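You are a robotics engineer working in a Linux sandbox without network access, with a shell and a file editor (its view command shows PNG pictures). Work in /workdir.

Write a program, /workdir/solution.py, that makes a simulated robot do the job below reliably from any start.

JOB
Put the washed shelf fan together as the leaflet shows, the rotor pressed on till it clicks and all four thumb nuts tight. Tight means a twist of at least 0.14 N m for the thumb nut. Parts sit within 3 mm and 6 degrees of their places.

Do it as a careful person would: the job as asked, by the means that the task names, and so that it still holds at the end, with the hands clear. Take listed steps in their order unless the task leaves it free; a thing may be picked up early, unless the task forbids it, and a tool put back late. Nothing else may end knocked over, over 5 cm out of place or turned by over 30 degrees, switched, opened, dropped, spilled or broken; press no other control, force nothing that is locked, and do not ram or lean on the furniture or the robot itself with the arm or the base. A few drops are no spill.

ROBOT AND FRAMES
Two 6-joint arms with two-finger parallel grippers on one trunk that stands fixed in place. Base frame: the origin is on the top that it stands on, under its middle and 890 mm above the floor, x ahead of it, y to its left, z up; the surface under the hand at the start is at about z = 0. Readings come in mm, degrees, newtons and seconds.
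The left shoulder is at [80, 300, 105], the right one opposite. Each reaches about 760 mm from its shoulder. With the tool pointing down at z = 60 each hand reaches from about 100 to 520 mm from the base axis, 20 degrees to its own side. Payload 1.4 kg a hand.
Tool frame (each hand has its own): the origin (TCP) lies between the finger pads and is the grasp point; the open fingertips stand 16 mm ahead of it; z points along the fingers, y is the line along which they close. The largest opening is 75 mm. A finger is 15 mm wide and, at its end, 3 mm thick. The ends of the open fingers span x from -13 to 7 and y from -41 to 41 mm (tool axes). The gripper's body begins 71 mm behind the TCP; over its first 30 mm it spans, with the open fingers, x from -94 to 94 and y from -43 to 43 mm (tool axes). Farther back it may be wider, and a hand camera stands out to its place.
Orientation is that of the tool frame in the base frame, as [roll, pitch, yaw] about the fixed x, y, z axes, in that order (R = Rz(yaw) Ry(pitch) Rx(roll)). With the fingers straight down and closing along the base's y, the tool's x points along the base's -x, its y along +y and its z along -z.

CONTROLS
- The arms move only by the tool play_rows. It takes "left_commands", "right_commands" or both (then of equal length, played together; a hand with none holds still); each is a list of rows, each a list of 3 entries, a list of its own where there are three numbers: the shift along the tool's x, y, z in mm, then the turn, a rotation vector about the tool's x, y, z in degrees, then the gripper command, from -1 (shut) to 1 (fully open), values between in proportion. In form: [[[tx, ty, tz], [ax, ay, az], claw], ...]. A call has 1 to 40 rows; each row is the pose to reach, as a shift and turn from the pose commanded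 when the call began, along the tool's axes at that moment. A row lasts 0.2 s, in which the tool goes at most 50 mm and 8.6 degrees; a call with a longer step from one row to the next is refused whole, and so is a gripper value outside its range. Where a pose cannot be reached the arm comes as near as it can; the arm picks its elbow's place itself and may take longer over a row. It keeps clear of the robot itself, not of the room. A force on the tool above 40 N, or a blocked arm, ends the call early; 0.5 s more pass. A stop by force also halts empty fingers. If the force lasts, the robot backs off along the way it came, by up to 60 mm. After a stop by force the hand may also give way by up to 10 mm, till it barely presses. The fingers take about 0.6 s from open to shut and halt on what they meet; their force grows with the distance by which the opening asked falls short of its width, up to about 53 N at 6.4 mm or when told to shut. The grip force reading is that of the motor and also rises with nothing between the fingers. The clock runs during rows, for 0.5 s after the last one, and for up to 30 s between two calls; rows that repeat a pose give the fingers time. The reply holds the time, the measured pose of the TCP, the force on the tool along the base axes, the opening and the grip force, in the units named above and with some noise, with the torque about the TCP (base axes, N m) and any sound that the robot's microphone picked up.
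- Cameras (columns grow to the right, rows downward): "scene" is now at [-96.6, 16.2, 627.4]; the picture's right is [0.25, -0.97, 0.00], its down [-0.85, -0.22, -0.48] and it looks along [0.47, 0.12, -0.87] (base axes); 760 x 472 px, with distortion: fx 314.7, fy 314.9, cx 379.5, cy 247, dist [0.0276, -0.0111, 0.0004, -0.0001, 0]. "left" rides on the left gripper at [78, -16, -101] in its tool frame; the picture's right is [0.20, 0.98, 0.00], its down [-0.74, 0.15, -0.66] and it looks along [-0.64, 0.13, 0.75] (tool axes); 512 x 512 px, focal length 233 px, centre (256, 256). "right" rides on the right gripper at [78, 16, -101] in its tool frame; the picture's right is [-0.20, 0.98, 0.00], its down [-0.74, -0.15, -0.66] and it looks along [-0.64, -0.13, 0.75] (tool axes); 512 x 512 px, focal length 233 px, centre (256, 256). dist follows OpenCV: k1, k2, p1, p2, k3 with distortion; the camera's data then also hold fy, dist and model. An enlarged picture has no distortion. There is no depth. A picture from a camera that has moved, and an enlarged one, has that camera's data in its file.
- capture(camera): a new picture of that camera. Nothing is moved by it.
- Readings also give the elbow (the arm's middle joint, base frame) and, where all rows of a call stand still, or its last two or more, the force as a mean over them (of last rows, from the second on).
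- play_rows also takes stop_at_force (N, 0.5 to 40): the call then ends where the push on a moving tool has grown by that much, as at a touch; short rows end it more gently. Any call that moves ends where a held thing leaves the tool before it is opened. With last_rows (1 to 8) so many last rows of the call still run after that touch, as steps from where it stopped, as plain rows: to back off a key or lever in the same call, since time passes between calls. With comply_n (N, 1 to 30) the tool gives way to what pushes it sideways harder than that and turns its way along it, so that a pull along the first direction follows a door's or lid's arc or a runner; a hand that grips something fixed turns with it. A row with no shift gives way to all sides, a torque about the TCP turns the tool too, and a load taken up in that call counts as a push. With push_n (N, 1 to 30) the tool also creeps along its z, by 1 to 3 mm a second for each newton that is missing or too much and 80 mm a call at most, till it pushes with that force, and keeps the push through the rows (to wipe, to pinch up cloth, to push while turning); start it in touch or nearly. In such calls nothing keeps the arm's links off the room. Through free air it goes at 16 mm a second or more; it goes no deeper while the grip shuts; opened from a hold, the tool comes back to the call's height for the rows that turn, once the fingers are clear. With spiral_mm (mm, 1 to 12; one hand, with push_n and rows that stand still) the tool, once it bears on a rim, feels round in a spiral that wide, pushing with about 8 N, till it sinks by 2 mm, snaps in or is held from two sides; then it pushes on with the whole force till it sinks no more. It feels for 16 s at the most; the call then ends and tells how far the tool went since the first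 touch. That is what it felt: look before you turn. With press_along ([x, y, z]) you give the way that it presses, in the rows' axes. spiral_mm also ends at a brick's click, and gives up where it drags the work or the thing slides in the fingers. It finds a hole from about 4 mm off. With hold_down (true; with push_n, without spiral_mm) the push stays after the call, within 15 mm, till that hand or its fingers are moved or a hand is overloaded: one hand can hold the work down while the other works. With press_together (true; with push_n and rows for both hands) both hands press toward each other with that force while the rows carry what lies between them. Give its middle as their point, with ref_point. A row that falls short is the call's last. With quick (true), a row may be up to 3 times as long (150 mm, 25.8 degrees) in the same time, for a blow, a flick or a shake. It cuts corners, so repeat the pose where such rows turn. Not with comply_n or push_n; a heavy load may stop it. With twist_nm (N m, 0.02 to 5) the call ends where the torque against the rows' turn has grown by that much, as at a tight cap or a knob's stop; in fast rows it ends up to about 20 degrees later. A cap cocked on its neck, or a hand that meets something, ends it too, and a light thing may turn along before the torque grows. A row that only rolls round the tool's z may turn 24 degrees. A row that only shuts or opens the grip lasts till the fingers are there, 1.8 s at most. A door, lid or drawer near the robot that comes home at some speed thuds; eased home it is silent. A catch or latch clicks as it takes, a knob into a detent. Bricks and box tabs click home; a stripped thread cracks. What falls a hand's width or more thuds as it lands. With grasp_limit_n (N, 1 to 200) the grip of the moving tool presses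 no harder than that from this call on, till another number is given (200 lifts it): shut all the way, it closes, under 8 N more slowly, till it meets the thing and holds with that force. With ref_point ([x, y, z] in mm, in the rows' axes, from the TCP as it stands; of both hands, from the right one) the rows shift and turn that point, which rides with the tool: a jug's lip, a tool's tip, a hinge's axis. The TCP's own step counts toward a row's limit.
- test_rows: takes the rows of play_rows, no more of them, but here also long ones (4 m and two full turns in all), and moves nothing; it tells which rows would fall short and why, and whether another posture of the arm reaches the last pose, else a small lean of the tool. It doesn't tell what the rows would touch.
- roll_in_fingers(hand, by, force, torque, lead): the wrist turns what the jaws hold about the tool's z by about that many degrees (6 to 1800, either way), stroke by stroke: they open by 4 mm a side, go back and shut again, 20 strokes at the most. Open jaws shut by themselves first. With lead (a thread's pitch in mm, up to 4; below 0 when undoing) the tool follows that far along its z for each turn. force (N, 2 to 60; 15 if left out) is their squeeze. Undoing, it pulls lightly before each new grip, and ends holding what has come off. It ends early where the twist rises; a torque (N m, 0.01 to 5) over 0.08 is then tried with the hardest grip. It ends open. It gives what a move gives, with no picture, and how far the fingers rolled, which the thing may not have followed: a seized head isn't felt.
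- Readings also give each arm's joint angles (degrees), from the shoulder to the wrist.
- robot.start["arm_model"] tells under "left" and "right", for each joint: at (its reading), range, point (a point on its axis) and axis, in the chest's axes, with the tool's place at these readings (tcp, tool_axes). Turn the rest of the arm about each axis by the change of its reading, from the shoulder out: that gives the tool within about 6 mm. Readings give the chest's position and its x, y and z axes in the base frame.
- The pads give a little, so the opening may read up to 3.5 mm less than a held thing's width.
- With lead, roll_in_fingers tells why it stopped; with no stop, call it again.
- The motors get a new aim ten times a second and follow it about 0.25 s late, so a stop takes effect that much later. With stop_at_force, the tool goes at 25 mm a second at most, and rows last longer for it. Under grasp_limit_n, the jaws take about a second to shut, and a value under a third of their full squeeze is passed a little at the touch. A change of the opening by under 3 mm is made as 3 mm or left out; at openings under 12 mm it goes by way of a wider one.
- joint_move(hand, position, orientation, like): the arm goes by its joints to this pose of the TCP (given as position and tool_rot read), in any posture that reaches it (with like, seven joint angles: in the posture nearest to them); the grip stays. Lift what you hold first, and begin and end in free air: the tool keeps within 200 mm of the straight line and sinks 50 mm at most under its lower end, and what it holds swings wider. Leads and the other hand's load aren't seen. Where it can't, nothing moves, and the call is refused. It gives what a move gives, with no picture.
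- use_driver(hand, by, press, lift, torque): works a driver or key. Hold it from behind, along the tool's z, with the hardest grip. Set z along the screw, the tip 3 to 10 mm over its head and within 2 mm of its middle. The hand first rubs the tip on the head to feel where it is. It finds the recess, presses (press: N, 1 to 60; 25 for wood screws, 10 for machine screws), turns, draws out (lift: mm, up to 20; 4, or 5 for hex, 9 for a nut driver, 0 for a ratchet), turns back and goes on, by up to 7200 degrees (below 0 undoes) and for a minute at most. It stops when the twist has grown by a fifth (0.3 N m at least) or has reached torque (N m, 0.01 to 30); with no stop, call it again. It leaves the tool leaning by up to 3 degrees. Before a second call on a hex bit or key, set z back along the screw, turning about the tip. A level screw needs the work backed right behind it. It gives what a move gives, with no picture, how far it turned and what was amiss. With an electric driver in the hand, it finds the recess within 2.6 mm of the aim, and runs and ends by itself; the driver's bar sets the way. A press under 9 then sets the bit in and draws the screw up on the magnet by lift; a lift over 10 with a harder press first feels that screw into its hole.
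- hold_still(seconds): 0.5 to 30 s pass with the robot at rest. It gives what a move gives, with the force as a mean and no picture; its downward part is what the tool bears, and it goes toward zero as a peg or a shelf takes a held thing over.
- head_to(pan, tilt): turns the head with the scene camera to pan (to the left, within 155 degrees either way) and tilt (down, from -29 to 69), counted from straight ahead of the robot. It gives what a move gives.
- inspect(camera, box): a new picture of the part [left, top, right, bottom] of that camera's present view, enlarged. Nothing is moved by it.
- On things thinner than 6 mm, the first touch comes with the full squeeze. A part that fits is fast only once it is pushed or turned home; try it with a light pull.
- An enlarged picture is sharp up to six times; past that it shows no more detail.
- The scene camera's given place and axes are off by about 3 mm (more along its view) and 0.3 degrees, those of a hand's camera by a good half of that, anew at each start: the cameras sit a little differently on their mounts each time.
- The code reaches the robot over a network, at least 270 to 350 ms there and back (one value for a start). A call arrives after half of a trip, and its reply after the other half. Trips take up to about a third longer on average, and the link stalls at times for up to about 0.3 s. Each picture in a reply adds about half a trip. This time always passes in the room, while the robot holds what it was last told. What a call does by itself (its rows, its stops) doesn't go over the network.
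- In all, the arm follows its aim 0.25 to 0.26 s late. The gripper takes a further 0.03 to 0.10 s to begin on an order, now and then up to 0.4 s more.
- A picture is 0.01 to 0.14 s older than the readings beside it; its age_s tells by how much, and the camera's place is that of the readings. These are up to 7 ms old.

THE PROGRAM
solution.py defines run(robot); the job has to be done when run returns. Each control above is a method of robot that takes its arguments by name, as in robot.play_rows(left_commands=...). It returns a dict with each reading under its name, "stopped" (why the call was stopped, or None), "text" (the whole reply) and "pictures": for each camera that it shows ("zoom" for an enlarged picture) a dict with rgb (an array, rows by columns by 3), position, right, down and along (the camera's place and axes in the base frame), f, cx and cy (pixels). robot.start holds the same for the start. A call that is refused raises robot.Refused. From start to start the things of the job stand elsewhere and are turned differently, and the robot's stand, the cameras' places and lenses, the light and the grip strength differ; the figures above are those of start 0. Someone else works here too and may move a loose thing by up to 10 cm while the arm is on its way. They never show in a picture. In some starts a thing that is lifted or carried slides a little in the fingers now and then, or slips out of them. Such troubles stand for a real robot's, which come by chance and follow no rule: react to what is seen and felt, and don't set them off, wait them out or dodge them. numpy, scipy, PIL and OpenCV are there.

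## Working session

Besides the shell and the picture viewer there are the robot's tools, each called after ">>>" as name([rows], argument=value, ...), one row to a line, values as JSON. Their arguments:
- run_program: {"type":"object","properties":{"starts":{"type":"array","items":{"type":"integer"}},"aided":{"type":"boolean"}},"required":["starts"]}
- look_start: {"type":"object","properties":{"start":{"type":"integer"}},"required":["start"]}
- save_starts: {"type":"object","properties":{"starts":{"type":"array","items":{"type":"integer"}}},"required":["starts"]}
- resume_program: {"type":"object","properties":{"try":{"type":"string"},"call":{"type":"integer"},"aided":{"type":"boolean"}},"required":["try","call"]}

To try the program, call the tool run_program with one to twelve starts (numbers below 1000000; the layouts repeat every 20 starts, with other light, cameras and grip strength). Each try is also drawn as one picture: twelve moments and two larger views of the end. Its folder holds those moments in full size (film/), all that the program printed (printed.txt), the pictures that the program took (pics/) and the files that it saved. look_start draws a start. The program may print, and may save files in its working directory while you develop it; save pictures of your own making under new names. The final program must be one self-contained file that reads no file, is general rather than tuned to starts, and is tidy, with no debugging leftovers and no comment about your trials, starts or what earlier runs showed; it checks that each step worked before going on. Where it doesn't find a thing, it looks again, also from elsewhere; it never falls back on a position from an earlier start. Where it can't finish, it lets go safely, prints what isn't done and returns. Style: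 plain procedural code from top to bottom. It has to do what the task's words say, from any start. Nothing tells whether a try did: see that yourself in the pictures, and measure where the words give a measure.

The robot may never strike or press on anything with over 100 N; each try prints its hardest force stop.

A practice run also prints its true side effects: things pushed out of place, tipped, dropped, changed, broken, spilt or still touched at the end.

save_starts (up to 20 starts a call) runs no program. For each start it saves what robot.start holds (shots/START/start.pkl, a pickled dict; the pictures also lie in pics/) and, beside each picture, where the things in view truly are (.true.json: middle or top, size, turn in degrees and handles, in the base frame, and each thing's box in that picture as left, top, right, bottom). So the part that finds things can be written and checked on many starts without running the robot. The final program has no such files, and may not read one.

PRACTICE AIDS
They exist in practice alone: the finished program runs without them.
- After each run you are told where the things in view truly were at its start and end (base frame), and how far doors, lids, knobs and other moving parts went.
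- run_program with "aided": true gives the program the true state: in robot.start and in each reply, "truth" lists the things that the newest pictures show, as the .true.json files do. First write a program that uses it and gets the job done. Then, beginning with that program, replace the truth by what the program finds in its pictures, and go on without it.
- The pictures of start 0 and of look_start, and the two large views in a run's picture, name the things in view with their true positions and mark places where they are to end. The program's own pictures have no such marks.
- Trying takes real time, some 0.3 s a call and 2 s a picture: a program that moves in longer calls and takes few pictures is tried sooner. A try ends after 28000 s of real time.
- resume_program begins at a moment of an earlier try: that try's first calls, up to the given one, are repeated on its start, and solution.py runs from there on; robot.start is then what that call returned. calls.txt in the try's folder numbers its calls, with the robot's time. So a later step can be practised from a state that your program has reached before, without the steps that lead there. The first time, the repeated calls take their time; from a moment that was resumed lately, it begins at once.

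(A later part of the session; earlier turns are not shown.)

```bash
cd /workdir/dev; cat p1_geom.py p2_shapes.py p3_fit.py
```

```text
from types import SimpleNamespace

import cv2
import numpy as np
from scipy.spatial.transform import Rotation

X, Y, Z = np.eye(3)

# ---------------------------------------------------------------- poses (4 x 4, mm and degrees)


def unit(v):
    return v / np.maximum(np.linalg.norm(v, axis=-1, keepdims=True), 1e-9)


def rot(vector):
    return cv2.Rodrigues(np.radians(np.asarray(vector, float)))[0]


def rotvec(matrix):
    return Rotation.from_matrix(matrix[:3, :3]).as_rotvec(degrees=True)


def frame(position=(0, 0, 0), rotation=np.eye(3)):
    pose = np.eye(4)
    pose[:3, :3], pose[:3, 3] = rotation, position
    return pose


def inv(pose):
    return frame(-pose[:3, :3].T @ pose[:3, 3], pose[:3, :3].T)


def apply(pose, points):
    return np.asarray(points, float) @ pose[:3, :3].T + pose[:3, 3]


def twist(step):
    return frame(step[:3], rot(step[3:]))


def untwist(pose):
    return np.r_[pose[:3, 3], rotvec(pose)]


def shifted(pose, by):
    return frame(by) @ pose


def heading(vector):
    return np.degrees(np.arctan2(vector[1], vector[0]))


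def angle(a, b):
    return np.degrees(np.arccos(np.clip(unit(a) @ unit(b), -1, 1)))


def wrap(degrees, period=360):
    return (degrees + period / 2) % period - period / 2


def polar(radius, degrees, z=0.0):
    return np.array([radius * np.cos(np.radians(degrees)), radius * np.sin(np.radians(degrees)), z])


def turn_onto(a, b):
    """The smallest rotation that lays direction a on direction b."""
    return rot(unit(np.cross(a, b)) * angle(a, b))

# ---------------------------------------------------------------- the parts' shapes
# A part's frame has its origin in the middle of its underside, z up. An edge point is a row of:
# place, tangent, outward direction, tone (how the inside differs from the outside), and the
# normals of the two faces that meet there.

ANY, DARK, LIGHT, BLUE, BRASS = range(5)
D = dict(a=60., zt=38., bore=56.9, n=68.9, nz=12., ly0=-18.1, ly1=42.1, lz0=14.9, lz1=33.9, disc=21., dz=4.5, sr=2.5,
         fa=59.85, fz=10.8, fb=10.3, fr=53.95, fw=2., fh=3.25, gk=15., gz=17., ge=7.5, gh=3.25, gt=2., gr0=21.3, gr1=55.3, gwz=3., gw=.8, gs=1., gsz=1.,
         hub=21., nr=9.9, nh=2.6, nc=5.7, nch=.8,
         Ar=54., Aa=17.3, Az=19.5, Br=54., Bz=11.9, Cr=54., Ca=-17.2, Cz=4.4, Dr=36.8, Da=10.6, Dz=19.5, Er=36.8, Ea=-24.3, Ez=4.4, Fa=5.3, Fz=19.5, Ga=-29.9, Gz=4.4)


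def edge_rows(places, tangents, face_a, face_b, tone, outward=None):
    face_a, face_b = np.asarray(face_a, float), np.asarray(face_b, float)
    outward = face_a + face_b if outward is None else outward
    columns = np.broadcast_arrays(places, tangents, outward, face_a, face_b)
    return np.column_stack(list(columns) + [np.full(len(places), tone)])


def line(a, b, face_a, face_b, tone, step=3.0, outward=None):
    a, b = np.asarray(a, float), np.asarray(b, float)
    count = max(2, int(np.linalg.norm(b - a) / step))
    along = (np.arange(count) + 0.5)[:, None] / count
    return edge_rows(a + along * (b - a), unit(b - a), face_a, face_b, tone, outward)


def rim(centre, radius, up, tone, step=3.0, hole=False):
    """The edge between a cylinder's wall and its top (up = 1) or bottom (up = -1)."""
    turns = np.linspace(0, 2 * np.pi, max(12, int(2 * np.pi * radius / step)), endpoint=False)
    radial = np.column_stack([np.cos(turns), np.sin(turns), 0 * turns])
    return edge_rows(np.asarray(centre) + radius * radial, np.cross(Z, radial),
                     -radial if hole else radial, up * Z, tone)


def flanks(centre, radius, top, eye, tone, step=1.5):
    """The two outlines of an upright cylinder as seen from eye."""
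    centre = np.asarray(centre, float)
    toward = eye - centre
    spread = np.degrees(np.arccos(min(1.0, radius / max(np.hypot(*toward[:2]), 1e-6))))
    rows = []
    for side in (-1, 1):
        out = polar(1, heading(toward) + side * spread)
        foot = centre + radius * out
        rows.append(line(foot, [foot[0], foot[1], top], unit(toward), -unit(toward), tone, step, out))
    return np.vstack(rows)


def repeated(rows, count):
    rows = np.vstack(rows)
    copies = []
    for k in range(count):
        copy = rows.copy()
        copy[:, :15] = (rows[:, :15].reshape(-1, 3) @ rot(Z * 360 * k / count).T).reshape(-1, 15)
        copies.append(copy)
    return np.vstack(copies)


def studs():
    return [np.array([x, y, 0.0]) for x in (-52.5, 52.5) for y in (-52.5, 52.5)]


def nest_edges(eye):
    n, nz = D['n'], D['nz']
    return repeated([line([n, -n, nz], [n, n, nz], X, Z, BLUE, 4), line([n, -n, 0], [n, n, 0], X, -Z, BLUE, 4)], 4)


def housing_edges(eye):
    a, zt, n, nz = D['a'], D['zt'], D['n'], D['nz']
    y0, y1, z0, z1 = D['ly0'], D['ly1'], D['lz0'], D['lz1']
    label = [line([-a, y0, z], [-a, y1, z], -X, X, LIGHT, 3, out) for z, out in ((z0, -Z), (z1, Z))]
    label += [line([-a, y, z0], [-a, y, z1], -X, X, LIGHT, 3, out) for y, out in ((y0, -Y), (y1, Y))]
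    side = [line([a, -48, zt], [a, 48, zt], X, Z, DARK)]
    return np.vstack([repeated(side, 4), rim([0, 0, zt], D['bore'], 1, DARK, hole=True),
                      rim([0, 0, 0], D['bore'], -1, DARK, hole=True),
                      rim([0, 0, D['dz']], D['disc'], 1, DARK), rim([0, 0, 0], D['disc'], -1, DARK)]
                     + label + [flanks(s + Z * (zt + 1), D['sr'], 61, eye, ANY, 3) for s in studs()])


def housing_solid(p):
    square, radius, z = np.abs(p[..., :2]).max(-1), np.hypot(p[..., 0], p[..., 1]), p[..., 2]
    return (((square < 60) & (radius > 56.5) & (z < 38)) | ((square > 60) & (square < 68.5) & (z < 12))
            | ((radius < 15) & (z < 22)))


def rotor_edges(eye):
    d = D
    outline = [polar(22, d['Fa'], d['Fz']), polar(d['Dr'], d['Da'], d['Dz']), polar(d['Ar'], d['Aa'], d['Az']), polar(d['Br'], 0, d['Bz']),
               polar(d['Cr'], d['Ca'], d['Cz']), polar(d['Er'], d['Ea'], d['Ez']), polar(22, d['Ga'], d['Gz'])]
    middle = np.mean(outline, axis=0)
    vane = [line(a, b, Z, -Z, ANY, 3, unit((a + b) / 2 - middle)) for a, b in zip(outline, outline[1:])]
    return np.vstack([repeated(vane, 7), rim([0, 0, 29.3], D['hub'], 1, ANY, 2), flanks([0, 0, 20], D['hub'], 29, eye, ANY)])


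def rotor_solid(p):
    return (np.hypot(p[..., 0], p[..., 1]) < 21) & (p[..., 2] > 0) & (p[..., 2] < 29.5)


def rotor_sweep(p):
    return rotor_solid(p) | ((np.hypot(p[..., 0], p[..., 1]) < 54) & (p[..., 2] > 6) & (p[..., 2] < 18))


def filter_edges(eye):
    a, z, r, w = D['fa'], D['fz'], D['fr'], D['fw']
    quarter = [line([a, -a, z], [a, a, z], X, Z, BLUE), line([a, -a, 0], [a, a, 0], X, -Z, BLUE),
               line([4, w, D['fb']], [r - 3, w, D['fb']], Y, Z, BLUE), line([4, -w, D['fb']], [r - 3, -w, D['fb']], -Y, Z, BLUE),
               rim([52.5, 52.5, z], D['fh'], 1, LIGHT, 1.5, hole=True)]
    holes = quarter[-1]
    holes[:, 9:12] = -Z
    return np.vstack([repeated(quarter, 4), rim([0, 0, z], r, 1, BLUE, hole=True)])


def filter_solid(p):
    return (np.abs(p[..., :2]).max(-1) < 60.3) & (p[..., 2] > 0) & (p[..., 2] < D['fz'] - .3)


def guard_edges(eye):
    d = D
    corner = np.array([52.5, 52.5, d['gt']])
    eyelet = [rim(corner, d['ge'], 1, ANY, 1.5), rim(corner - Z * d['gt'], d['ge'], -1, ANY, 1.5),
              rim(corner, d['gh'], 1, ANY, 1.2, hole=True)]
    rows = [repeated(eyelet, 4), rim([0, 0, d['gz'] - .5], d['gk'], 1, DARK, 1.5), flanks([0, 0, 5], d['gk'], d['gz'] - 1, eye, DARK)]
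    wires = [rim([0, 0, d['gwz']], r, 1, ANY, 9) for r in np.linspace(d['gr0'], d['gr1'], 6)[2:]]
    wires.append(repeated([line(polar(18, 45, d['gsz']), polar(65, 45, d['gsz']), Z, Z, ANY, 5)], 4))
    wires = np.vstack(wires)
    toward = unit(eye - wires[:, :3])
    across = unit(np.cross(wires[:, 3:6], toward))
    for side in (-1, 1):
        rows.append(edge_rows(wires[:, :3] + side * d['gw'] * across, wires[:, 3:6], toward, -toward, ANY, side * across))
    return np.vstack(rows)


def guard_solid(p):
    return (np.hypot(p[..., 0], p[..., 1]) < 15) & (p[..., 2] > 0) & (p[..., 2] < 16.5)


def nut_edges(eye):
    r, c = D['nr'], D['nch']
    bore = rim([0, 0, 15], D['nh'], 1, LIGHT, 1, hole=True)
    bore[:, 9:12] = -Z
    bore = bore if eye[2] > 15 else bore[:0]
    entry = rim([0, 0, .9], D['nh'], -1, LIGHT, 1, hole=True)
    entry[:, 9:12] = Z
    entry = entry if eye[2] < 0 else entry[:0]
    return np.vstack([rim([0, 0, 15 - c], r, 1, BRASS, 1.2), rim([0, 0, 4 + c], r, -1, BRASS, 1.2),
                      flanks([0, 0, 5], r, 14, eye, BRASS, 1.2), rim([0, 0, 0], D['nc'], -1, ANY, 1.2),
                      flanks([0, 0, 0], D['nc'], 4, eye, ANY, 1.2), bore, entry])


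def nut_solid(p):
    radius, z = np.hypot(p[..., 0], p[..., 1]), p[..., 2]
    return (z > 0.2) & (z < 14.5) & (radius > 3) & (radius < np.where(z > 4.5, 9.6, 5.3))


FINGER = np.array([[5.96, 17.94, -36.87], [5.78, 7.5, -11.69], [5.69, 2.65, 15.43],
                   [5.05, 0.32, 16.04], [-6.14, 0.18, 15.76], [-29.14, 0.55, -11.93]])


def finger_edges(eye):
    """The finger on the +y side, its pad in the plane y = 0."""
    faces = [(X, Y), (X, Y), (X, Z), (-Y, Z), (-Y, unit(Z * 0.6 - X))]
    return np.vstack([line(a, b, *two, DARK, 1.5) for a, b, two in zip(FINGER, FINGER[1:], faces)])


def finger_solid(p):
    x, y, back = p[..., 0], p[..., 1], 16 - p[..., 2]
    return ((back > 0) & (back < 80) & (x < 5.8) & (x > -6 - 0.83 * back)
            & (y > 0.3) & (y < np.maximum(2.5 + 0.18 * back, 0.41 * back - 4)))


def fingers(width):
    """Where the two fingers are in the tool's frame; the second is the mirror image of the first."""
    return [("finger", frame(Y * side * width / 2, np.diag([1.0, side, 1.0]))) for side in (1, -1)]


def hand_solid(width):
    """What the hand hides from its own camera, with a margin."""
    def solid(p):
        x, y, back = p[..., 0], np.abs(p[..., 1]) - width / 2, 17 - p[..., 2]
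        finger = (x < 7) & (x > -7 - 0.83 * back) & (y > -1) & (y < np.maximum(3.5 + 0.18 * back, 0.41 * back - 3))
        return (back > 0) & (finger | ((back > 68) & (x < 10) & (y < 30)))
    return solid


EDGES = dict(nest=nest_edges, finger=finger_edges, housing=housing_edges, rotor=rotor_edges, filter=filter_edges, guard=guard_edges, nut=nut_edges)
SOLID = dict(nest=housing_solid, finger=finger_solid, housing=housing_solid, rotor=rotor_solid, filter=filter_solid, guard=guard_solid, nut=nut_solid)
HIDES = dict(SOLID, rotor=rotor_sweep)

# ---------------------------------------------------------------- fitting shapes to pictures


def make_view(picture):
    """A picture with its camera's pose, in the form that the fitting works on."""
    axes = np.column_stack([picture["right"], picture["down"], picture["along"]])
    rgb = np.asarray(picture["rgb"], np.float32)
    return dict(rgb=rgb, pose=frame(picture["position"], Rotation.from_matrix(axes).as_matrix()),
                f=picture["f"], centre=np.array([picture["cx"], picture["cy"]]) - 0.5,
                size=np.array(rgb.shape[1::-1]))


def project(view, points):
    local = apply(inv(view["pose"]), points)
    return local[..., :2] / np.maximum(local[..., 2:], 1.0) * view["f"] + view["centre"]


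def on_level(view, pixel, z):
    """The point at height z that shows at this pixel."""
    eye = view["pose"][:3, 3]
    ray = view["pose"][:3, :3] @ np.r_[(np.asarray(pixel) - view["centre"]) / view["f"], 1]
    return eye + ray * (z - eye[2]) / min(ray[2], -0.05)


def hidden(points, eye, solid, pose=np.eye(4)):
    reach = np.r_[1.5:12:1.5, 12:170:3.0][:, None]
    return solid(apply(inv(pose), points[:, None] + unit(eye - points)[:, None] * reach)).any(1)


def outline(view, kind, pose, covers=()):
    """The edge points of a part that show as outlines in this view, in the part's frame."""
    eye = apply(inv(pose), view["pose"][:3, 3])
    rows = EDGES[kind](eye)
    toward = unit(eye - rows[:, :3])
    facing = np.column_stack([np.sum(toward * rows[:, 9:12], 1), np.sum(toward * rows[:, 12:15], 1)])
    rows = rows[(facing.max(1) > 0.03) & (facing.min(1) < 0)]
    pixels = project(view, apply(pose, rows[:, :3]))
    rows = rows[np.all((pixels > 4) & (pixels < view["size"] - 5), 1)]
    points = rows[:, :3] + 0.4 * unit(rows[:, 6:9])
    covered = hidden(points, eye, SOLID[kind])
    for solid, where in covers:
        covered |= hidden(points, eye, solid, inv(pose) @ where)
    return rows[~covered]


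def group_outline(view, targets, pose, covers):
    """The outline of several parts, each given as (kind, pose within the group), in the group's frame."""
    rows = []
    for kind, place in targets:
        others = [(SOLID[k], pose @ p) for k, p in targets if k != kind]
        part = outline(view, kind, pose @ place, list(covers) + others)
        part[:, :3] = apply(place, part[:, :3])
        part[:, 3:9] = (part[:, 3:9].reshape(-1, 3) @ place[:3, :3].T).reshape(-1, 6)
        rows.append(part)
    return np.vstack(rows)


def edge_normals(view, pose, rows):
    """Where edge points fall in the picture, their outward normals there, and pixels per mm."""
    points = apply(pose, rows[:, :3])
    pixels = project(view, points)
    along = unit(project(view, apply(pose, rows[:, :3] + 0.1 * rows[:, 3:6])) - pixels)
    normals = along[:, ::-1] * [1, -1]
    outward = project(view, apply(pose, rows[:, :3] + 0.1 * rows[:, 6:9])) - pixels
    normals *= np.where(np.sum(normals * outward, 1) < 0, -1, 1)[:, None]
    return pixels, normals, view["f"] / np.maximum((points - view["pose"][:3, 3]) @ view["pose"][:3, 2], 20)


def step_strength(inner, outer, tone):
    """How strongly the step from the inner to the outer colour is of the expected kind."""
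    level = (inner + outer).mean(-1) / 2 + 30
    lighter = (outer - inner).mean(-1) / level
    warmth = [(c[..., 0] - c[..., 2]) / (c[..., 0] + c[..., 2] + 30) for c in (inner, outer)]
    size = np.linalg.norm(outer - inner, axis=-1) / 1.7 / level + np.abs(warmth[1] - warmth[0])
    agrees = np.select([tone == DARK, tone == LIGHT, tone == BLUE, tone == BRASS],
                       [lighter, -lighter, warmth[1] - warmth[0], warmth[0] - warmth[1]], size)
    return np.minimum(size, 3 * np.maximum(agrees, 0))


def find_edges(view, pixels, normals, tone, reach):
    """The three best steps across each edge point, as offsets along the normal, with strengths."""
    pitch = max(1.0, reach / 14)
    image = view["rgb"] if pitch < 1.5 else cv2.GaussianBlur(view["rgb"], (0, 0), pitch / 2)
    half = int(reach / pitch) + 3
    offsets = np.arange(-half, half + 1) * pitch
    profile = 0
    for slide in (-1.5, 0, 1.5):
        at = pixels[:, None] + normals[:, None] * offsets[:, None] + (normals[:, None, ::-1] * [1, -1]) * slide * pitch
        at = at.astype(np.float32)
        profile = profile + cv2.remap(image, at[..., 0], at[..., 1], cv2.INTER_LINEAR, borderMode=cv2.BORDER_REPLICATE) / 3
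    strength = step_strength(profile[:, :-2], profile[:, 2:], tone[:, None])
    before, here, after = strength[:, :-2], strength[:, 1:-1], strength[:, 2:]
    peaks = np.where((here >= before) & (here > after), here, 0)
    best = np.argsort(-peaks, 1)[:, :3]
    before, here, after, peaks = (np.take_along_axis(v, best, 1) for v in (before, here, after, peaks))
    between = np.clip((before - after) / (2 * (before - 2 * here + after) - 1e-9), -0.5, 0.5)
    return offsets[2:-2][best] + between * pitch, peaks


def fit(view, targets, pose, reaches=(4, 2, 1), slack=(10, 10, 10, 5, 5, 10), covers=()):
    """Move a rigid group of parts, each given as (kind, pose within the group), from pose onto its
    outlines. reaches are the search widths in mm, slack is how far the first pose may be off.
    Returns the pose and the share of the outline that was found in place."""
    first, share = pose, 0.0
    stiffness = 1 / np.square(slack)
    for reach in reaches:
        rows = group_outline(view, targets, pose, covers)
        if len(rows) < 15:
            return pose, 0.0
        pixels, normals, scale = edge_normals(view, pose, rows)
        offsets, strengths = find_edges(view, pixels, normals, rows[:, 15], max(2.0, reach * np.median(scale)))
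        trust = np.clip((strengths - 0.03) / 0.12, 0, 1) * np.sqrt(strengths / (strengths[:, :1] + 1e-9))
        finest = np.maximum(0.2, 0.5 / scale)
        for shrink in (0.8, 0.6, 0.45, 0.35, 0.25, 0.25):
            now = project(view, apply(pose, rows[:, :3]))
            gaps = (offsets - np.sum((now - pixels) * normals, 1)[:, None]) / scale[:, None]
            width = np.maximum(reach * shrink, finest)
            weights = trust / (1 + (gaps / width[:, None]) ** 2) ** 2
            choice = weights.argmax(1)[:, None]
            gap, weight = (np.take_along_axis(v, choice, 1)[:, 0] for v in (gaps, weights))
            slopes = np.column_stack([
                np.sum((project(view, apply(pose @ twist(0.01 * e), rows[:, :3])) - now) * normals, 1) / scale / 0.01
                for e in np.eye(6)])
            weight = weight / (2.5 * width) ** 2
            normal = slopes.T @ (slopes * weight[:, None]) + np.diag(stiffness)
            pull = slopes.T @ (weight * gap) - stiffness * untwist(inv(first) @ pose)
            pose = pose @ twist(np.linalg.solve(normal, pull))
        share = float(np.mean(((np.abs(gaps) < 2 * finest[:, None]) * trust).max(1)))
        view["last"] = (rows, gaps, weights)
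    return pose, share


def edge_maps(view, shrink, tones):
    """For each tone and each of 16 directions, where a reduced picture has such an edge."""
    image = cv2.GaussianBlur(cv2.resize(view["rgb"], None, fx=shrink, fy=shrink, interpolation=cv2.INTER_AREA), (0, 0), 0.6)
    maps = {}
    steps = [[cv2.warpAffine(image, np.float32([[1, 0, s * d[0]], [0, 1, s * d[1]]]), image.shape[1::-1],
                             borderMode=cv2.BORDER_REPLICATE) for s in (1, -1)]
             for d in (polar(1, 22.5 * k) for k in range(16))]
    plain = [step_strength(*steps[k], np.array(ANY)) for k in range(8)]
    for tone in tones:
        for k in range(16):
            strength = plain[k % 8] if tone == ANY else step_strength(*steps[k], np.array(tone))
            clear = np.maximum(strength - 1.5 * plain[(k + 4) % 8], 0) / (strength + 0.08)
            maps[tone, k] = cv2.dilate(clear.astype(np.float32), np.ones((2, 2)))
    return maps


def search(view, targets, guesses, radius, grain=1.5, covers=(), keep=3):
    """Slide each guessed pose over the picture by up to radius (mm). Returns the best poses."""
    scale = view["f"] / max(apply(inv(view["pose"]), guesses[0][:3, 3])[2], 30)
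    shrink = min(1.0, 1 / (grain * scale))
    span = int(radius * scale * shrink) + 1
    maps, found = None, []
    for pose in guesses:
        rows = group_outline(view, targets, pose, covers)
        if len(rows) < 15:
            continue
        pixels, normals, _ = edge_normals(view, pose, rows)
        if maps is None:
            tones = np.unique(np.vstack([EDGES[kind](Z * 100) for kind, _ in targets])[:, 15]).astype(int)
            maps = {key: np.pad(m, span + 1) for key, m in edge_maps(view, shrink, tones).items()}
        cells = np.round((pixels + 0.5) * shrink).astype(int) + 1
        bins = np.round(np.degrees(np.arctan2(normals[:, 1], normals[:, 0])) / 22.5).astype(int) % 16
        score = sum(maps[int(tone), k][v:v + 2 * span + 1, u:u + 2 * span + 1]
                    for (u, v), k, tone in zip(cells, bins, rows[:, 15])) / (len(rows) + 20)
        for v, u in np.argwhere((score == cv2.dilate(score, np.ones((7, 7)))) & (score > 0.7 * score.max())):
            pixel = project(view, pose[:3, 3]) + (np.array([u, v]) - span) / shrink
            found.append((score[v, u], frame(on_level(view, pixel, pose[2, 3]), pose[:3, :3])))
    return [pose for _, pose in sorted(found, key=lambda item: -item[0])[:keep]]


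def locate(view, targets, guesses, radius, grain=1.5, covers=(), slack=(10, 10, 10, 5, 5, 10), keep=3):
    """The best fit to be had near any of the guessed poses, and its share."""
    fits = [fit(view, targets, pose, grain * np.array([3, 2, 1.2, 0.7, 0.5]), slack, covers)
            for pose in search(view, targets, guesses, radius, grain, covers, keep)]
    return max(fits, key=lambda item: item[1], default=(guesses[0], 0.0))
```

```bash
cd /workdir/dev; cat p4_arm.py p5_look.py
```

```text
# ---------------------------------------------------------------- the arms
# arm.q is what the motors read, arm.lag how far the command lies beyond that (friction, load),
# and arm.bias + arm.gap how far the real joints lie from the reading (offsets, backlash).

JOINTS = [0, 1, 3, 4, 5, 6]
FRICTION = np.array([0.23, 0.65, 0.25, 0.17, 0.22, 0.2])
BACKLASH = np.array([0.17, 0, 0, 0, 0, 0])
LIMIT_MARGIN = np.array([2, 2, 18, 2, 2, 2.0])


class Mishap(Exception):
    """A step didn't go as it should."""


def reading_pose(reply, hand):
    turn = Rotation.from_euler("xyz", reply[hand + "_tool_rot"], degrees=True).as_matrix()
    return frame(reply[hand + "_position"], turn)


def make_arm(robot, hand):
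    start = robot.start
    model, chest = start["arm_model"][hand], np.array(start["chest position"])
    arm = SimpleNamespace(
        robot=robot, hand=hand, at=np.array(model["at"])[JOINTS], limits=np.array(model["range"])[JOINTS],
        points=np.array(model["point"])[JOINTS] + chest, axes=unit(np.array(model["axis"])[JOINTS]),
        rest=frame(model["tcp"] + chest, Rotation.from_matrix(np.transpose(model["tool_axes"])).as_matrix()),
        bias=np.zeros(6), gap=np.zeros(6), lag=np.zeros(6), claw=1.0, held=None, parked=False, mount_share=0.55)
    arm.q = arm.at
    arm.first_view = make_view(start["pictures"][hand])
    arm.mount = arm.given_mount = inv(reading_pose(start, hand)) @ arm.first_view["pose"]
    take_reading(arm, start)
    return arm


def kinematics(arm, q):
    """For rows of joint angles: the tool's poses and the Jacobians (per degree)."""
    q = np.atleast_2d(q)
    poses = np.tile(np.eye(4), (len(q), 1, 1))
    points, axes = np.empty((2, len(q), 6, 3))
    for i, (point, axis) in enumerate(zip(arm.points, arm.axes)):
        points[:, i], axes[:, i] = poses[:, :3, :3] @ point + poses[:, :3, 3], poses[:, :3, :3] @ axis
        link = np.tile(np.eye(4), (len(q), 1, 1))
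        link[:, :3, :3] = Rotation.from_rotvec(np.outer(q[:, i] - arm.at[i], axis), degrees=True).as_matrix()
        link[:, :3, 3] = point - link[:, :3, :3] @ point
        poses = poses @ link
    poses = poses @ arm.rest
    speeds = np.radians(np.cross(axes, poses[:, None, :3, 3] - points))
    return poses, np.concatenate([speeds, axes], 2).transpose(0, 2, 1)


def forward(arm, q):
    return kinematics(arm, q)[0][0]


def solve(arm, poses, q=None):
    """Joint angles for each of the poses, sought from q on, and whether they reach it."""
    poses = np.reshape(poses, (-1, 4, 4))
    if q is None:
        toward = poses[:, :3, 3] - arm.points[0]
        azimuth = np.degrees(np.arctan2(toward[:, 1], toward[:, 0]))
        facing = np.degrees(np.arctan2(-poses[:, 0, 1], poses[:, 1, 1]))
        q = np.tile([0, 20, 90, 60, 90, 0.0], (len(poses), 1))
        q[:, 0], q[:, 5] = azimuth * arm.axes[0, 2], wrap(facing - azimuth) * arm.axes[5, 2]
    q = np.array(np.broadcast_to(q, (len(poses), 6)), float)
    for _ in range(20):
        now, jacobians = kinematics(arm, q)
        turns = Rotation.from_matrix(poses[:, :3, :3] @ now[:, :3, :3].transpose(0, 2, 1)).as_rotvec(degrees=True)
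        errors = np.hstack([poses[:, :3, 3] - now[:, :3, 3], turns])
        if np.abs(errors).max() < 0.005:
            break
        across = jacobians.transpose(0, 2, 1)
        steps = np.linalg.solve(across @ jacobians + 1e-3 * np.eye(6), across @ errors[..., None])[..., 0]
        q += steps * np.minimum(1, 25 / (np.abs(steps).max(1, keepdims=True) + 1e-9))
    return q, np.abs(errors).max(1) < 0.1


def joint_room(arm, q):
    """How many degrees each joint is from the end of its usable range."""
    return np.minimum(q - arm.bias - arm.limits[:, 0], arm.limits[:, 1] - q + arm.bias) - LIMIT_MARGIN


def note_pose(arm, pose, seed):
    q = solve(arm, pose, seed)[0][0]
    arm.gap = np.clip(arm.gap - (q - arm.q), -BACKLASH, BACKLASH)
    arm.lag, arm.q = arm.lag - (q - arm.q), q


def take_reading(arm, reply):
    note_pose(arm, reading_pose(reply, arm.hand), np.array(reply[arm.hand + "_joint angles"])[JOINTS])
    arm.width = reply[arm.hand + "_width"]
    arm.force = np.array(reply[arm.hand + "_ft_force"])


def true_joints(arm):
    return arm.q + arm.bias + arm.gap


def tool(arm):
    return forward(arm, true_joints(arm))


def in_rows(arm, commands):
    """The commands, with more put between those that lie farther apart than a row goes."""
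    ends = np.array([arm.q + arm.lag] + list(commands))
    poses = kinematics(arm, ends)[0]
    rows = []
    for k in range(len(commands)):
        step = untwist(inv(poses[k]) @ poses[k + 1])
        count = int(max(np.linalg.norm(step[:3]) / 45, np.linalg.norm(step[3:]) / 8)) + 1
        rows += list(np.linspace(ends[k], ends[k + 1], count + 1)[1:])
    return rows


def play(arm, commands, **options):
    """Send joint commands as rows. Returns the last reply."""
    commands = in_rows(arm, commands)
    for first in range(0, len(commands), 40):
        part = np.array(commands[first:first + 40])
        start = inv(forward(arm, arm.q + arm.lag))
        steps = [untwist(start @ pose) for pose in kinematics(arm, part)[0]]
        rows = [[step[:3].tolist(), step[3:].tolist(), arm.claw] for step in steps]
        reply = arm.robot.play_rows(**{arm.hand + "_commands": rows}, **options)
        take_reading(arm, reply)
        if "out of reach" in reply["text"]:
            reply["stopped"] = reply["stopped"] or "out of reach"
        if reply["stopped"]:
            arm.lag = np.zeros(6)
            break
        arm.lag = part[-1] - arm.q
    return reply


def follow(arm, path, free=True, **options):
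    """Lead the real joints along path, against friction and backlash. After a move in free air,
    part of what the joints fell short by is put down to a standing load and allowed for."""
    held, way, commands = true_joints(arm), np.zeros(6), []
    for q in list(path) + [path[-1]]:
        moving = np.abs(q - held) > 0.06
        way, held = np.where(moving, np.sign(q - held), way), np.where(moving, q, held)
        commands.append(held - arm.bias + np.where(way, way * (FRICTION + BACKLASH), -arm.gap))
    reply = play(arm, commands, **options)
    if free and not reply["stopped"]:
        arm.lag = way * FRICTION + 0.6 * np.clip(arm.lag - way * FRICTION, -0.8, 0.8)
    return reply


def within_reach(arm, pose, q):
    """Joint angles for pose; where the arm can't take it, the fingers lean outward as far as needed."""
    across = np.cross(unit((pose[:3, 3] - arm.points[0]) * [1, 1, 0]), Z)
    for leans in ([0], range(1, 50)):
        found, reached = solve(arm, [frame(pose[:3, 3], rot(across * lean) @ pose[:3, :3]) for lean in leans], q)
        room = np.where(reached, np.minimum(joint_room(arm, found).min(1), 0), -np.inf)
        if room.max() == 0:
            break
    if not reached.any():
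        raise Mishap("a place is out of reach")
    return found[room.argmax()] - np.minimum(joint_room(arm, found[room.argmax()]), 0) * np.sign(
        arm.limits.mean(1) - found[room.argmax()])


def straight(arm, start, goal, q, step):
    """Joint angles along the straight way from pose start (at q) to pose goal."""
    shift, turn = goal[:3, 3] - start[:3, 3], rotvec(goal[:3, :3] @ start[:3, :3].T)
    count = int(max(np.linalg.norm(shift) / step, np.linalg.norm(turn) / 6)) + 1
    path = []
    for part in np.arange(1, count + 1) / count:
        q = within_reach(arm, frame(start[:3, 3] + part * shift, rot(part * turn) @ start[:3, :3]), q)
        path.append(q)
    return path


def swing(arm, start, goal):
    """Joint angles along the straight way in joint space, in steps that one row can make."""
    poses = kinematics(arm, np.linspace(start, goal, 9))[0]
    steps = np.array([untwist(inv(a) @ b) for a, b in zip(poses, poses[1:])])
    count = int(8 * max(np.linalg.norm(steps[:, :3], axis=1).max() / 40, np.linalg.norm(steps[:, 3:], axis=1).max() / 7)) + 1
    return list(np.linspace(start, goal, count + 1)[1:])


def move(arm, goal, step=10.0, **options):
    return follow(arm, straight(arm, tool(arm), goal, true_joints(arm), step), **options)


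def settle(arm, goal, within=0.7, tries=4):
    """Go to goal and correct till the readings agree with it."""
    for _ in range(tries):
        move(arm, goal)
        error = tool(arm)[:3, 3] - goal[:3, 3]
        print("      settle", error, rotvec(tool(arm) @ inv(goal)))
        if np.hypot(*error[:2]) < within and abs(error[2]) < max(1.2, within):
            break


def grip(arm, opening):
    arm.claw = float(np.clip(opening / 37.5 - 1, -1, 1))
    return play(arm, [arm.q + arm.lag] * 2)


def down(yaw, lean=0.0):
    """The tool pointing down and facing yaw, its fingers leaning forward by lean."""
    return rot(Z * yaw) @ rot(Y * (180 - lean))

# ---------------------------------------------------------------- looking with a hand's camera

HERE = np.eye(4)
RADIUS = dict(housing=100, rotor=56, filter=86, guard=83, nut=13)
HEIGHT = dict(housing=64, rotor=30, filter=11, guard=17, nut=15)
GRAIN = dict(housing=1.5, rotor=1.5, filter=1.5, guard=1.2, nut=0.6)


def bounds(kind, pose, extra=0.0):
    return apply(pose, [polar(RADIUS[kind] + extra, a, z) for a in range(0, 360, 45) for z in (0, HEIGHT[kind])])


def zoom_box(view, points, least):
    """The box of the full picture that holds these points and has the picture's own shape."""
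    pixels = np.clip(project(view, points), 0, view["size"])
    share = min(1.0, max(least, ((pixels.max(0) - pixels.min(0)) / view["size"]).max()))
    half = share * view["size"] / 2
    middle = np.clip((pixels.max(0) + pixels.min(0)) / 2, half, view["size"] - half)
    return np.round(np.r_[middle - half, middle + half]).astype(int).tolist()


def look(arm, points):
    """An enlarged picture of the hand's camera that shows these points."""
    lens = dict(arm.first_view, pose=tool(arm) @ arm.mount)
    view = make_view(arm.robot.inspect(camera=arm.hand, box=zoom_box(lens, points, 0.22))["pictures"]["zoom"])
    note_pose(arm, view["pose"] @ inv(arm.given_mount), arm.q)
    view["pose"] = tool(arm) @ arm.mount
    return view


def own_covers(arm):
    return [(hand_solid(arm.width), tool(arm))]


def find_mount(arm, view):
    """Correct the camera's place on the hand by where it sees the open fingers."""
    view["pose"] = tool(arm) @ arm.given_mount
    pose, share = locate(view, fingers(arm.width), [tool(arm)], 6, 0.6, slack=(2, 2, 2, 0.1, 0.1, 0.1))
    if share > arm.mount_share:
        arm.mount, arm.mount_share = inv(pose) @ view["pose"], share


def anchor(job, arm, view, radius, covers=()):
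    """Correct the arm's joint offsets by where its camera sees the housing and what is on it.
    The housing has play in its nest, so the nest only helps to find it."""
    covers = own_covers(arm) + job.covers + list(covers)
    pose, share = locate(view, job.built + [("nest", HERE)], [job.housing], radius, covers=covers, slack=(10, 10, 10, 3, 3, 3))
    if share < 0.5:
        return False
    pose = fit(view, job.built, pose, (1.5, 1, 0.7), (1.5, 1.5, 1, 0.4, 0.4, 1), covers)[0]
    q = true_joints(arm)
    arm.bias = arm.bias + solve(arm, job.housing @ inv(pose) @ tool(arm), q)[0][0] - q
    view["pose"] = tool(arm) @ arm.mount
    return True


def see_held(arm, view, radius, covers=()):
    """Measure how the held part sits in the fingers."""
    part = arm.held
    pose, share = locate(view, [(part.kind, HERE)], [tool(arm) @ part.in_hand], radius, GRAIN[part.kind],
                         own_covers(arm) + list(covers), slack=(3, 3, 3, 3, 3, 3))
    if share > 0.45:
        part.in_hand = inv(tool(arm)) @ pose
    return share > 0.45
```

```bash
cd /workdir/dev; cat p6_plan.py p7_hand.py; cat devlog.py dbg.py; cat ../runs/014_start0/solution.py; cat ../runs/015_start0/solution.py
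```

```text
# ---------------------------------------------------------------- choosing grasps and ways

PINCH = np.array([0, 0, 11.0])
TIP_FLOOR = dict(rotor=21.5, filter=4.5, guard=6.0, nut=3.5)
GRIP_WIDTH = dict(rotor=42, filter=4, guard=31, nut=20)
OPENING = dict(rotor=60, filter=22, guard=48, nut=32)
SYMMETRY = dict(rotor=15, filter=90, guard=90, nut=15)
SEAT = dict(rotor=5.0, filter=38.0, guard=49.0, nut=51.0)
ENTRY = dict(rotor=38.0, filter=64.0, guard=64.0, nut=64.0)


def hand_points(opening):
    """Points on the hand's surface (tool frame), each with the room that it needs around it."""
    rows = []
    for back in (0, 5, 11, 18, 28, 40, 53, 66):
        thickness, far = max(2.6 + 0.18 * back, 0.41 * back - 4), -6 - 0.83 * back - 0.7 * max(0, back - 28)
        for x in np.linspace(far, 6, 2 + back // 14):
            rows += [[x, side * (opening / 2 + y), 16 - back, 1 + back / 12] for side in (-1, 1) for y in (0, thickness)]
    half = max(43, opening / 2 + 28)
    rows += [[x, y, z, 8] for x in (-94, -44, 6) for y in (-half, 0, half) for z in (-60, -101)]
    rows += [[78, y, -101, 26] for y in (-16, 16)] + [[-44, 0, z, 45] for z in (-130, -170)]
    return np.array(rows)


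def box_distance(points, half, top):
    outside = np.concatenate([np.abs(points[..., :2]) - half, points[..., 2:] - top], -1)
    return np.linalg.norm(np.maximum(outside, 0), axis=-1) + np.minimum(outside.max(-1), 0)


def post_distance(points, radius, top):
    outside = np.stack([np.hypot(points[..., 0], points[..., 1]) - radius, points[..., 2] - top], -1)
    return np.linalg.norm(np.maximum(outside, 0), axis=-1) + np.minimum(outside.max(-1), 0)


def room_around(job, points, ignore=None, housing=True):
    """How far each point is from the table, the board, the leaflet, the robot's feet and the parts."""
    local = apply(inv(job.housing), points)
    behind = (local[..., 0] - 160) * 0.81 - (local[..., 2] + 12) * 0.59
    room = [local[..., 2] + 12, box_distance(local, np.array([160, 260]), 0),
            np.maximum(-behind, np.abs(local[..., 1] - job.leaflet_y) - 210), post_distance(points, 60, 700)]
    room += [post_distance(points - arm.points[0] * [1, 1, 0], 65, 150) for arm in job.arms]
    if housing:
        room += [box_distance(local, 69, 12), box_distance(local, 61, 67)]
    for part in job.loose:
        if part is not ignore:
            inside = apply(inv(part.pose), points)
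            if part.kind in ("filter", "guard"):
                room.append(box_distance(inside, 61, HEIGHT[part.kind]))
            elif part.kind == "rotor":
                room.append(post_distance(inside, 55, 30))
            else:
                room.append(post_distance(points - apply(part.pose, Z * 8), 12, 10))
    return np.min(room, 0)


def pose_costs(job, arm, poses, opening, rise, ignore=None, housing=True):
    """How awkward each tool pose is, with the way straight up from it; inf where it won't do."""
    poses = np.array(poses)
    q, reached = solve(arm, poses)
    above, reached_above = solve(arm, frame(Z * rise) @ poses, q)
    spare = np.minimum(joint_room(arm, q), joint_room(arm, above))
    cost = np.sum(np.maximum(0, 1 - spare / [20, 20, 40, 14, 30, 25]) ** 2, 1) * 4 + (q[:, 5] / 120) ** 2
    hand = hand_points(opening)
    points = hand[:, :3] @ poses[:, :3, :3].transpose(0, 2, 1) + poses[:, None, :3, 3]
    room = (room_around(job, points, ignore, housing) - hand[:, 3]).min(1)
    sideways = (room_around(job, points + Z * 8, ignore, housing) - hand[:, 3]).min(1)
    cost += 5 * np.maximum(0, 1 - sideways / 8) ** 2
    return np.where(reached & reached_above & (spare.min(1) > 1) & (room > 0), cost, np.inf)


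def top_grasp(kind, yaw, lean):
    """The tool's pose, in the part's frame, that holds an upright part from above."""
    turn = down(yaw, lean)
    height = TIP_FLOOR[kind] + 5 * np.cos(np.radians(lean)) + 6 * abs(np.sin(np.radians(lean)))
    pinch = polar(-17 if kind == "filter" else 0, yaw, height)
    return frame(pinch - turn @ PINCH, turn)


def fitting_poses(job, kind, spot, in_hand):
    """The tool poses that put a part, held so, on its seat, for each way that it may be turned."""
    return [job.housing @ frame(spot + Z * SEAT[kind], rot(Z * yaw)) @ inv(in_hand) for yaw in range(0, 360, SYMMETRY[kind])]


def plan_direct(job, arm, part, spot, leans):
    """The best grasp by which this arm takes the part straight to its seat: (cost, grasp)."""
    kind = part.kind
    options = [(yaw, lean) for lean in leans for yaw in range(0, 360, 90 if kind == "filter" else 15)]
    grasps = np.array([top_grasp(kind, yaw, lean) for yaw, lean in options])
    taking = pose_costs(job, arm, part.pose @ grasps, OPENING[kind], 15, part)
    seat = job.housing @ frame(spot + Z * SEAT[kind])
    fitting = pose_costs(job, arm, seat @ grasps, OPENING[kind], ENTRY[kind] - SEAT[kind] + 4, part, housing=False)
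    yaws, leaning = np.array(options).T
    alike = (leaning[:, None] == leaning) & ((yaws[:, None] - yaws) % SYMMETRY[kind] == 0)
    costs = taking + np.where(alike, fitting, np.inf).min(1) + (leaning / 18) ** 2
    return costs.min(), grasps[costs.argmin()]


def load_points(arm):
    points = hand_points(arm.width)[:, :3]
    return points if arm.held is None else np.vstack([points, bounds(arm.held.kind, arm.held.in_hand)])


def raised(job, arm, pose, q):
    """The way straight up from pose till the hand and its load are above all that is on the board."""
    path, points = [], load_points(arm)
    for rise in range(15, 200, 15):
        if apply(forward(arm, q), points)[:, 2].min() > job.housing[2, 3] + 85:
            break
        q = within_reach(arm, shifted(pose, Z * rise), q)
        path.append(q)
    return path


def parking(arm, swivel):
    return np.array([swivel, -15, 65, 75, 90, 0])


def rise_path(job, arm):
    return [true_joints(arm)] + raised(job, arm, tool(arm), true_joints(arm))


def travel(job, arm, goal):
    """Up, across and down to goal; the other arm is put out of the way first."""
    for other in job.arms:
        if other is not arm:
            park(job, other)
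    q = within_reach(arm, goal, None)
    fall = ([q] + raised(job, arm, goal, q))[::-1]
    path = [true_joints(arm)] + swing(arm, true_joints(arm), parking(arm, fall[0][0])) if arm.parked else rise_path(job, arm)
    arm.parked = False
    across = np.array(swing(arm, path[-1], fall[0]))
    return follow(arm, path + list(across) + fall)


def park(job, arm):
    """Fold the arm up high, where it hides nothing and meets nothing."""
    if not arm.parked:
        path = rise_path(job, arm)
        path += swing(arm, path[-1], parking(arm, path[-1][0]))
        follow(arm, path + swing(arm, path[-1], parking(arm, 0)))
        arm.parked = True

# ---------------------------------------------------------------- taking and fitting a part


def see_part(job, arm, part, radius):
    """Measure a lying part's pose with the hand's camera."""
    view = look(arm, bounds(part.kind, part.pose, radius))
    covers = own_covers(arm) + [(housing_solid, job.housing)]
    slack = (8, 8, 4, 2, 2, 1) if part.kind == "nut" else (10, 10, 6, 4, 4, 5)
    pose, share = locate(view, [(part.kind, HERE)], [part.pose], radius, GRAIN[part.kind], covers, slack)
    if share > 0.45:
        part.pose = pose
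    return share > 0.45


def take(job, arm, part, grasp):
    """Pick the part up by this grasp. False if it wasn't there or didn't come along."""
    arm.claw = OPENING[part.kind] / 37.5 - 1
    travel(job, arm, shifted(part.pose @ grasp, Z * 40))
    if not see_part(job, arm, part, 18):
        return False
    settle(arm, shifted(part.pose @ grasp, Z * 16), 1.5, 2)
    if not see_part(job, arm, part, 6):
        return False
    settle(arm, part.pose @ grasp, 0.8)
    if not see_part(job, arm, part, 4):
        return False
    print("grasp error", untwist(inv(part.pose @ grasp) @ tool(arm)))
    grip(arm, 0)
    print("width", arm.width)
    part.in_hand = inv(tool(arm)) @ part.pose
    arm.held = part
    job.loose.remove(part)
    move(arm, shifted(tool(arm), Z * 25), 6)
    view = look(arm, bounds(part.kind, tool(arm) @ part.in_hand, 6))
    ok = see_held(arm, view, 5)
    print("held", ok, arm.width, untwist(part.in_hand @ grasp))
    return ok


def best_seat(job, arm, kind, spot, in_hand):
    """The pose on its seat in which a part that is held so is easiest to fit."""
    poses = fitting_poses(job, kind, spot, in_hand)
    costs = pose_costs(job, arm, poses, OPENING[kind], ENTRY[kind] - SEAT[kind] + 4, housing=False)
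    return poses[costs.argmin()] @ in_hand


def sight_seat(job, arm, kind, spot, grasp):
    """Sight the housing with the empty hand, posed as it will be with the part that then hides it."""
    goal = shifted(best_seat(job, arm, kind, spot, inv(grasp)), Z * (ENTRY[kind] - SEAT[kind] + 6)) @ grasp
    travel(job, arm, goal)
    for radius in (10, 4):
        print("sight", anchor(job, arm, look(arm, bounds("housing", job.housing)), radius), arm.bias)
        if np.linalg.norm(tool(arm)[:3, 3] - goal[:3, 3]) < 6:
            break
        move(arm, goal)


def line_up(job, arm, spot):
    """Hold the part right above its seat. Returns the part's pose when seated."""
    part = arm.held
    kind = part.kind
    rise = ENTRY[kind] - SEAT[kind]
    seat = best_seat(job, arm, kind, spot, part.in_hand)
    travel(job, arm, shifted(seat, Z * (rise + (18 if kind == "nut" else 8))) @ inv(part.in_hand))
    view = look(arm, np.vstack([bounds("housing", job.housing), bounds(kind, tool(arm) @ part.in_hand)]))
    held = see_held(arm, view, 4)
    if kind == "nut":
        found = anchor(job, arm, view, 6, [(HIDES[kind], tool(arm) @ part.in_hand)])
        view = look(arm, np.vstack([bounds("nut", seat, 8), bounds(kind, tool(arm) @ part.in_hand, 4)]))
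        held = see_held(arm, view, 4)
    print("line up", held, untwist(inv(seat) @ tool(arm) @ part.in_hand), arm.bias, arm.q)
    return seat


GATES = dict(rotor=(34, 22), filter=(64,), guard=(64,), nut=(64,))


def lower(job, arm, seat):
    """Let the held part down through the narrow places on its way, lifting it again where it catches."""
    part = arm.held
    base = seat[2, 3] - job.housing[2, 3]
    at = lambda height: shifted(seat, Z * (height - base)) @ inv(part.in_hand)
    height = lambda: (tool(arm) @ part.in_hand)[2, 3] - job.housing[2, 3]
    for gate in GATES[part.kind]:
        for attempt in range(4):
            settle(arm, at(gate + 2), 0.8, 6)
            for depth in (5, 10):
                move(arm, at(gate - depth), 3.5, free=False)
                print("   lower", gate, depth, untwist(inv(seat) @ tool(arm) @ part.in_hand), height(), arm.force)
                if height() < gate - 3:
                    break
            if height() < gate - 3:
                break
        else:
            return False
    return True
"""wraps lib.locate / robot calls to keep overlays and a compact log"""
import lib, numpy as np, os, cv2, pickle, time
from dbg import draw
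from PIL import Image
np.set_printoptions(precision=2,suppress=True,linewidth=200)
N=[0]; _locate=lib.locate
def locate(view,targets,guesses,radius,grain=1.5,covers=(),*a,**k):
    pose,share=_locate(view,targets,guesses,radius,grain,covers,*a,**k)
    N[0]+=1; os.makedirs('fits',exist_ok=True)
    name='+'.join(sorted({t[0] for t in targets}))
    d=lib.untwist(lib.inv(guesses[0])@pose)
    Image.fromarray(draw(view,[(t,pose@p) for t,p in targets],text=f'{N[0]} {name} {share:.2f}',covers=covers)).save(f'fits/{N[0]:03d}_{name}.jpg',quality=88)
    print(f'   fit {N[0]} {name} {share:.2f}',d)
    return pose,share
lib.locate=locate
class Spy:
    def __init__(s,r): s.r=r; s.start=r.start; s.Refused=r.Refused; s.n=0
    def __getattr__(s,name):
        f=getattr(s.r,name)
        def g(**k):
            out=f(**k); s.n+=1
            known=('stops so far','stopped in row','clock','left_','right_','chest','head pan','left joints allow','right joints allow')
            extra=[l for l in out['text'].split('\n') if not l.startswith(known) and 'times; it has' not in l and l!='taken']
            if extra or out['stopped']: print(f'   [{s.n} {name} t={out.get("clock")}]',out['stopped'],extra)
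            return out
        return g

def ckpt(job,robot,name):
    os.makedirs('/workdir/ckpt',exist_ok=True)
    cp=pickle
    for a in job.arms: a.robot=None
    rb=getattr(job,'robot',None); job.robot=None
    open(f'ck_{name}.pkl','wb').write(cp.dumps(job)); 
    for a in job.arms: a.robot=robot
    job.robot=rb
    print('CKPT',name,'call',robot.n)
def restore(run,name,robot):
    import glob
    job=pickle.load(open(glob.glob(f'/workdir/runs/{run}*/ck_{name}.pkl')[0],'rb'))
    for a in job.arms: a.robot=robot
    job.robot=robot
    return job
from lib import *
import json,pickle,glob
from PIL import Image
import sys; sys.path.insert(0,'/workdir')
from mont import mont
np.set_printoptions(precision=2,suppress=True,linewidth=200)
def load(f):
    d=json.load(open(f[:-4]+'.json')); d={k:(np.array(v) if isinstance(v,list) else v) for k,v in d.items()}
    d['rgb']=np.array(Image.open(f).convert('RGB')); return d
def draw(view,items,k=1,text=None,covers=()):
    im=cv2.resize(view['rgb'].astype(np.uint8),None,fx=k,fy=k,interpolation=cv2.INTER_CUBIC)
    cols=[(255,0,0),(0,255,0),(255,0,255),(0,255,255),(255,128,0)]
    for i,(kind,pose) in enumerate(items):
        rows=outline(view,kind,pose,covers)
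        for u in project(view,apply(pose,rows[:,:3])):
            cv2.circle(im,tuple((((u+.5)*k-.5)*16).astype(int)),16,cols[i%5],-1,cv2.LINE_AA,4)
    if text: cv2.putText(im,text,(4,16),0,.5,(255,255,0),1,cv2.LINE_AA)
    return im
I4=np.eye(4)
import sys; sys.path.insert(0,'/workdir/dev')
import devlog
from lib import *
import lib, pickle
def where(job,a,seat,tag):
    print(tag,untwist(inv(seat)@tool(a)@a.held.in_hand),a.force,a.width)
def still(a,n,**k):
    r=play(a,[a.q+a.lag]*n,**k); a.lag=np.zeros(6); return r
def run(robot):
    robot=devlog.Spy(robot)
    job=SimpleNamespace(arms=[make_arm(robot,h) for h in('left','right')],built=[('housing',HERE)],leaflet_y=-70,loose=[],covers=[])
    L,R=job.arms
    T=robot.start['truth']
    for t in T:
        c=np.array(t['centre'])
        if 'housing' in t['name']: job.housing=frame(c*[1,1,0]+Z*12)
        for k in('rotor','filter','guard','nut'):
            if k in t['name']: job.loose.append(SimpleNamespace(kind=k,pose=frame(c*[1,1,0]+Z*12,rot(Z*(t['yaw']+22.3*(k=='rotor'))))))
    for a in job.arms:
        find_mount(a,a.first_view)
    for a in job.arms:
        toward=job.housing[:3,3]-a.points[0]
        travel(job,a,frame(job.housing[:3,3]+Z*125-unit(toward*[1,1,0])*10,down(heading(toward),15)))
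        print('anchor',anchor(job,a,look(a,bounds('housing',job.housing,20)),30),a.bias)
    for kind in ('rotor','filter','guard','nut'):
        part=[p for p in job.loose if p.kind==kind][0]
        spot=studs()[1] if kind=='nut' else np.zeros(3)
        plans=[plan_direct(job,a,part,spot,(0,10,20,30,40)) for a in job.arms]
        print(kind,[p[0] for p in plans]); i=int(np.argmin([p[0] for p in plans])); a=job.arms[i]
        sight_seat(job,a,kind,spot,plans[i][1])
        if not take(job,a,part,plans[i][1]): return
        seat=line_up(job,a,spot)
        job.seat=seat
        devlog.ckpt(job,robot,kind)
        ok=lower(job,a,seat); print('lower',ok)
        if not ok and kind!='nut': return
        for z in dict(rotor=(6,0,-8,-16,-22,-28,-34,-40),filter=(8,-3),guard=(-3,),nut=(5,))[kind]:
            r=move(a,shifted(seat,Z*z)@inv(part.in_hand),4,free=False)
            where(job,a,seat,z)
            if 'snap' in r['text'] or r['stopped']: break
        move(a,tool(a),free=False)
        where(job,a,seat,'end')
        if kind=='nut':
            devlog.ckpt(job,robot,'on')
            for k in range(2):
                r=robot.roll_in_fingers(hand=a.hand,by=360,lead=0.8,torque=0.2); take_reading(a,r); a.lag=np.zeros(6); print(r['text'])
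                where(job,a,seat,'roll')
                view=look(a,bounds('nut',seat,25))
        grip(a,OPENING[kind]); a.held=None
        move(a,shifted(tool(a),Z*40))
        view=look(a,bounds('housing',job.housing)); print(anchor(job,a,view,4,[(HIDES[kind],seat)]),a.bias)
        p,s=lib.locate(view,[(kind,HERE)],[seat],5,GRAIN[kind],own_covers(a)+[(housing_solid,job.housing)])
        print('seated',untwist(inv(job.housing)@p))
        if kind=='rotor': job.covers.append((rotor_sweep,p))
        else: job.built.append((kind,inv(job.housing)@p))
    park(job,a)
import sys; sys.path.insert(0,'/workdir/dev')
import devlog
from lib import *
import lib, pickle
def run(robot):
    robot=devlog.Spy(robot)
    job=devlog.restore('014','on',robot)
    a=job.arms[0]; part=a.held
    stud=apply(job.housing,studs()[1])
    az=heading(stud-a.points[0])
    def rep(tag,r):
        T=tool(a); print(tag,r['clock'],'pinch',apply(T,PINCH)-stud,'yaw',round(heading(T[:3,1])-90-az,1),'F',a.force,'T',r['left_wrist_torque'],'w',a.width,r['left_gripper_force'],'lag',a.lag)
    def pose(yaw,h): return frame(stud+Z*h)@top_grasp('nut',az+yaw,0)
    def arc(y0,y1,h,step=7.5):
        ys=np.linspace(y0,y1,int(abs(y1-y0)/step)+2)[1:]
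        q,ok=solve(a,[pose(y,h) for y in ys]); assert ok.all() and joint_room(a,q).min()>0,(joint_room(a,q).min(0))
        return list(q)
    def truth():
        r=robot.inspect(camera='left',box=[156,156,356,356])
        print('   truth',[(t['centre'],t['yaw'],t['tilt']) for t in r['truth'] if 'nut' in t['name'] and t['centre'][2]>50])
        return r
    h=57.5; y=heading(tool(a)[:3,1])-90-az
    truth()
    a.claw=-1
    for k in range(22):
        r=play(a,[a.q+a.lag]*2,grasp_limit_n=15); rep('shut',r)
        r=follow(a,arc(y,-100,h),free=False,twist_nm=0.2); rep('turn',r)
        stopped=r['stopped']
        y=heading(tool(a)[:3,1])-90-az
        if stopped:
            devlog.ckpt(job,robot,f's{k}')
        r=grip(a,40); rep('open',r)
        tr=truth()
        if stopped and k>2: break
        h=max(51.5,h-.4)
        r=follow(a,arc(y,100,h)); y=100; rep('back',r)
        a.claw=-1
```

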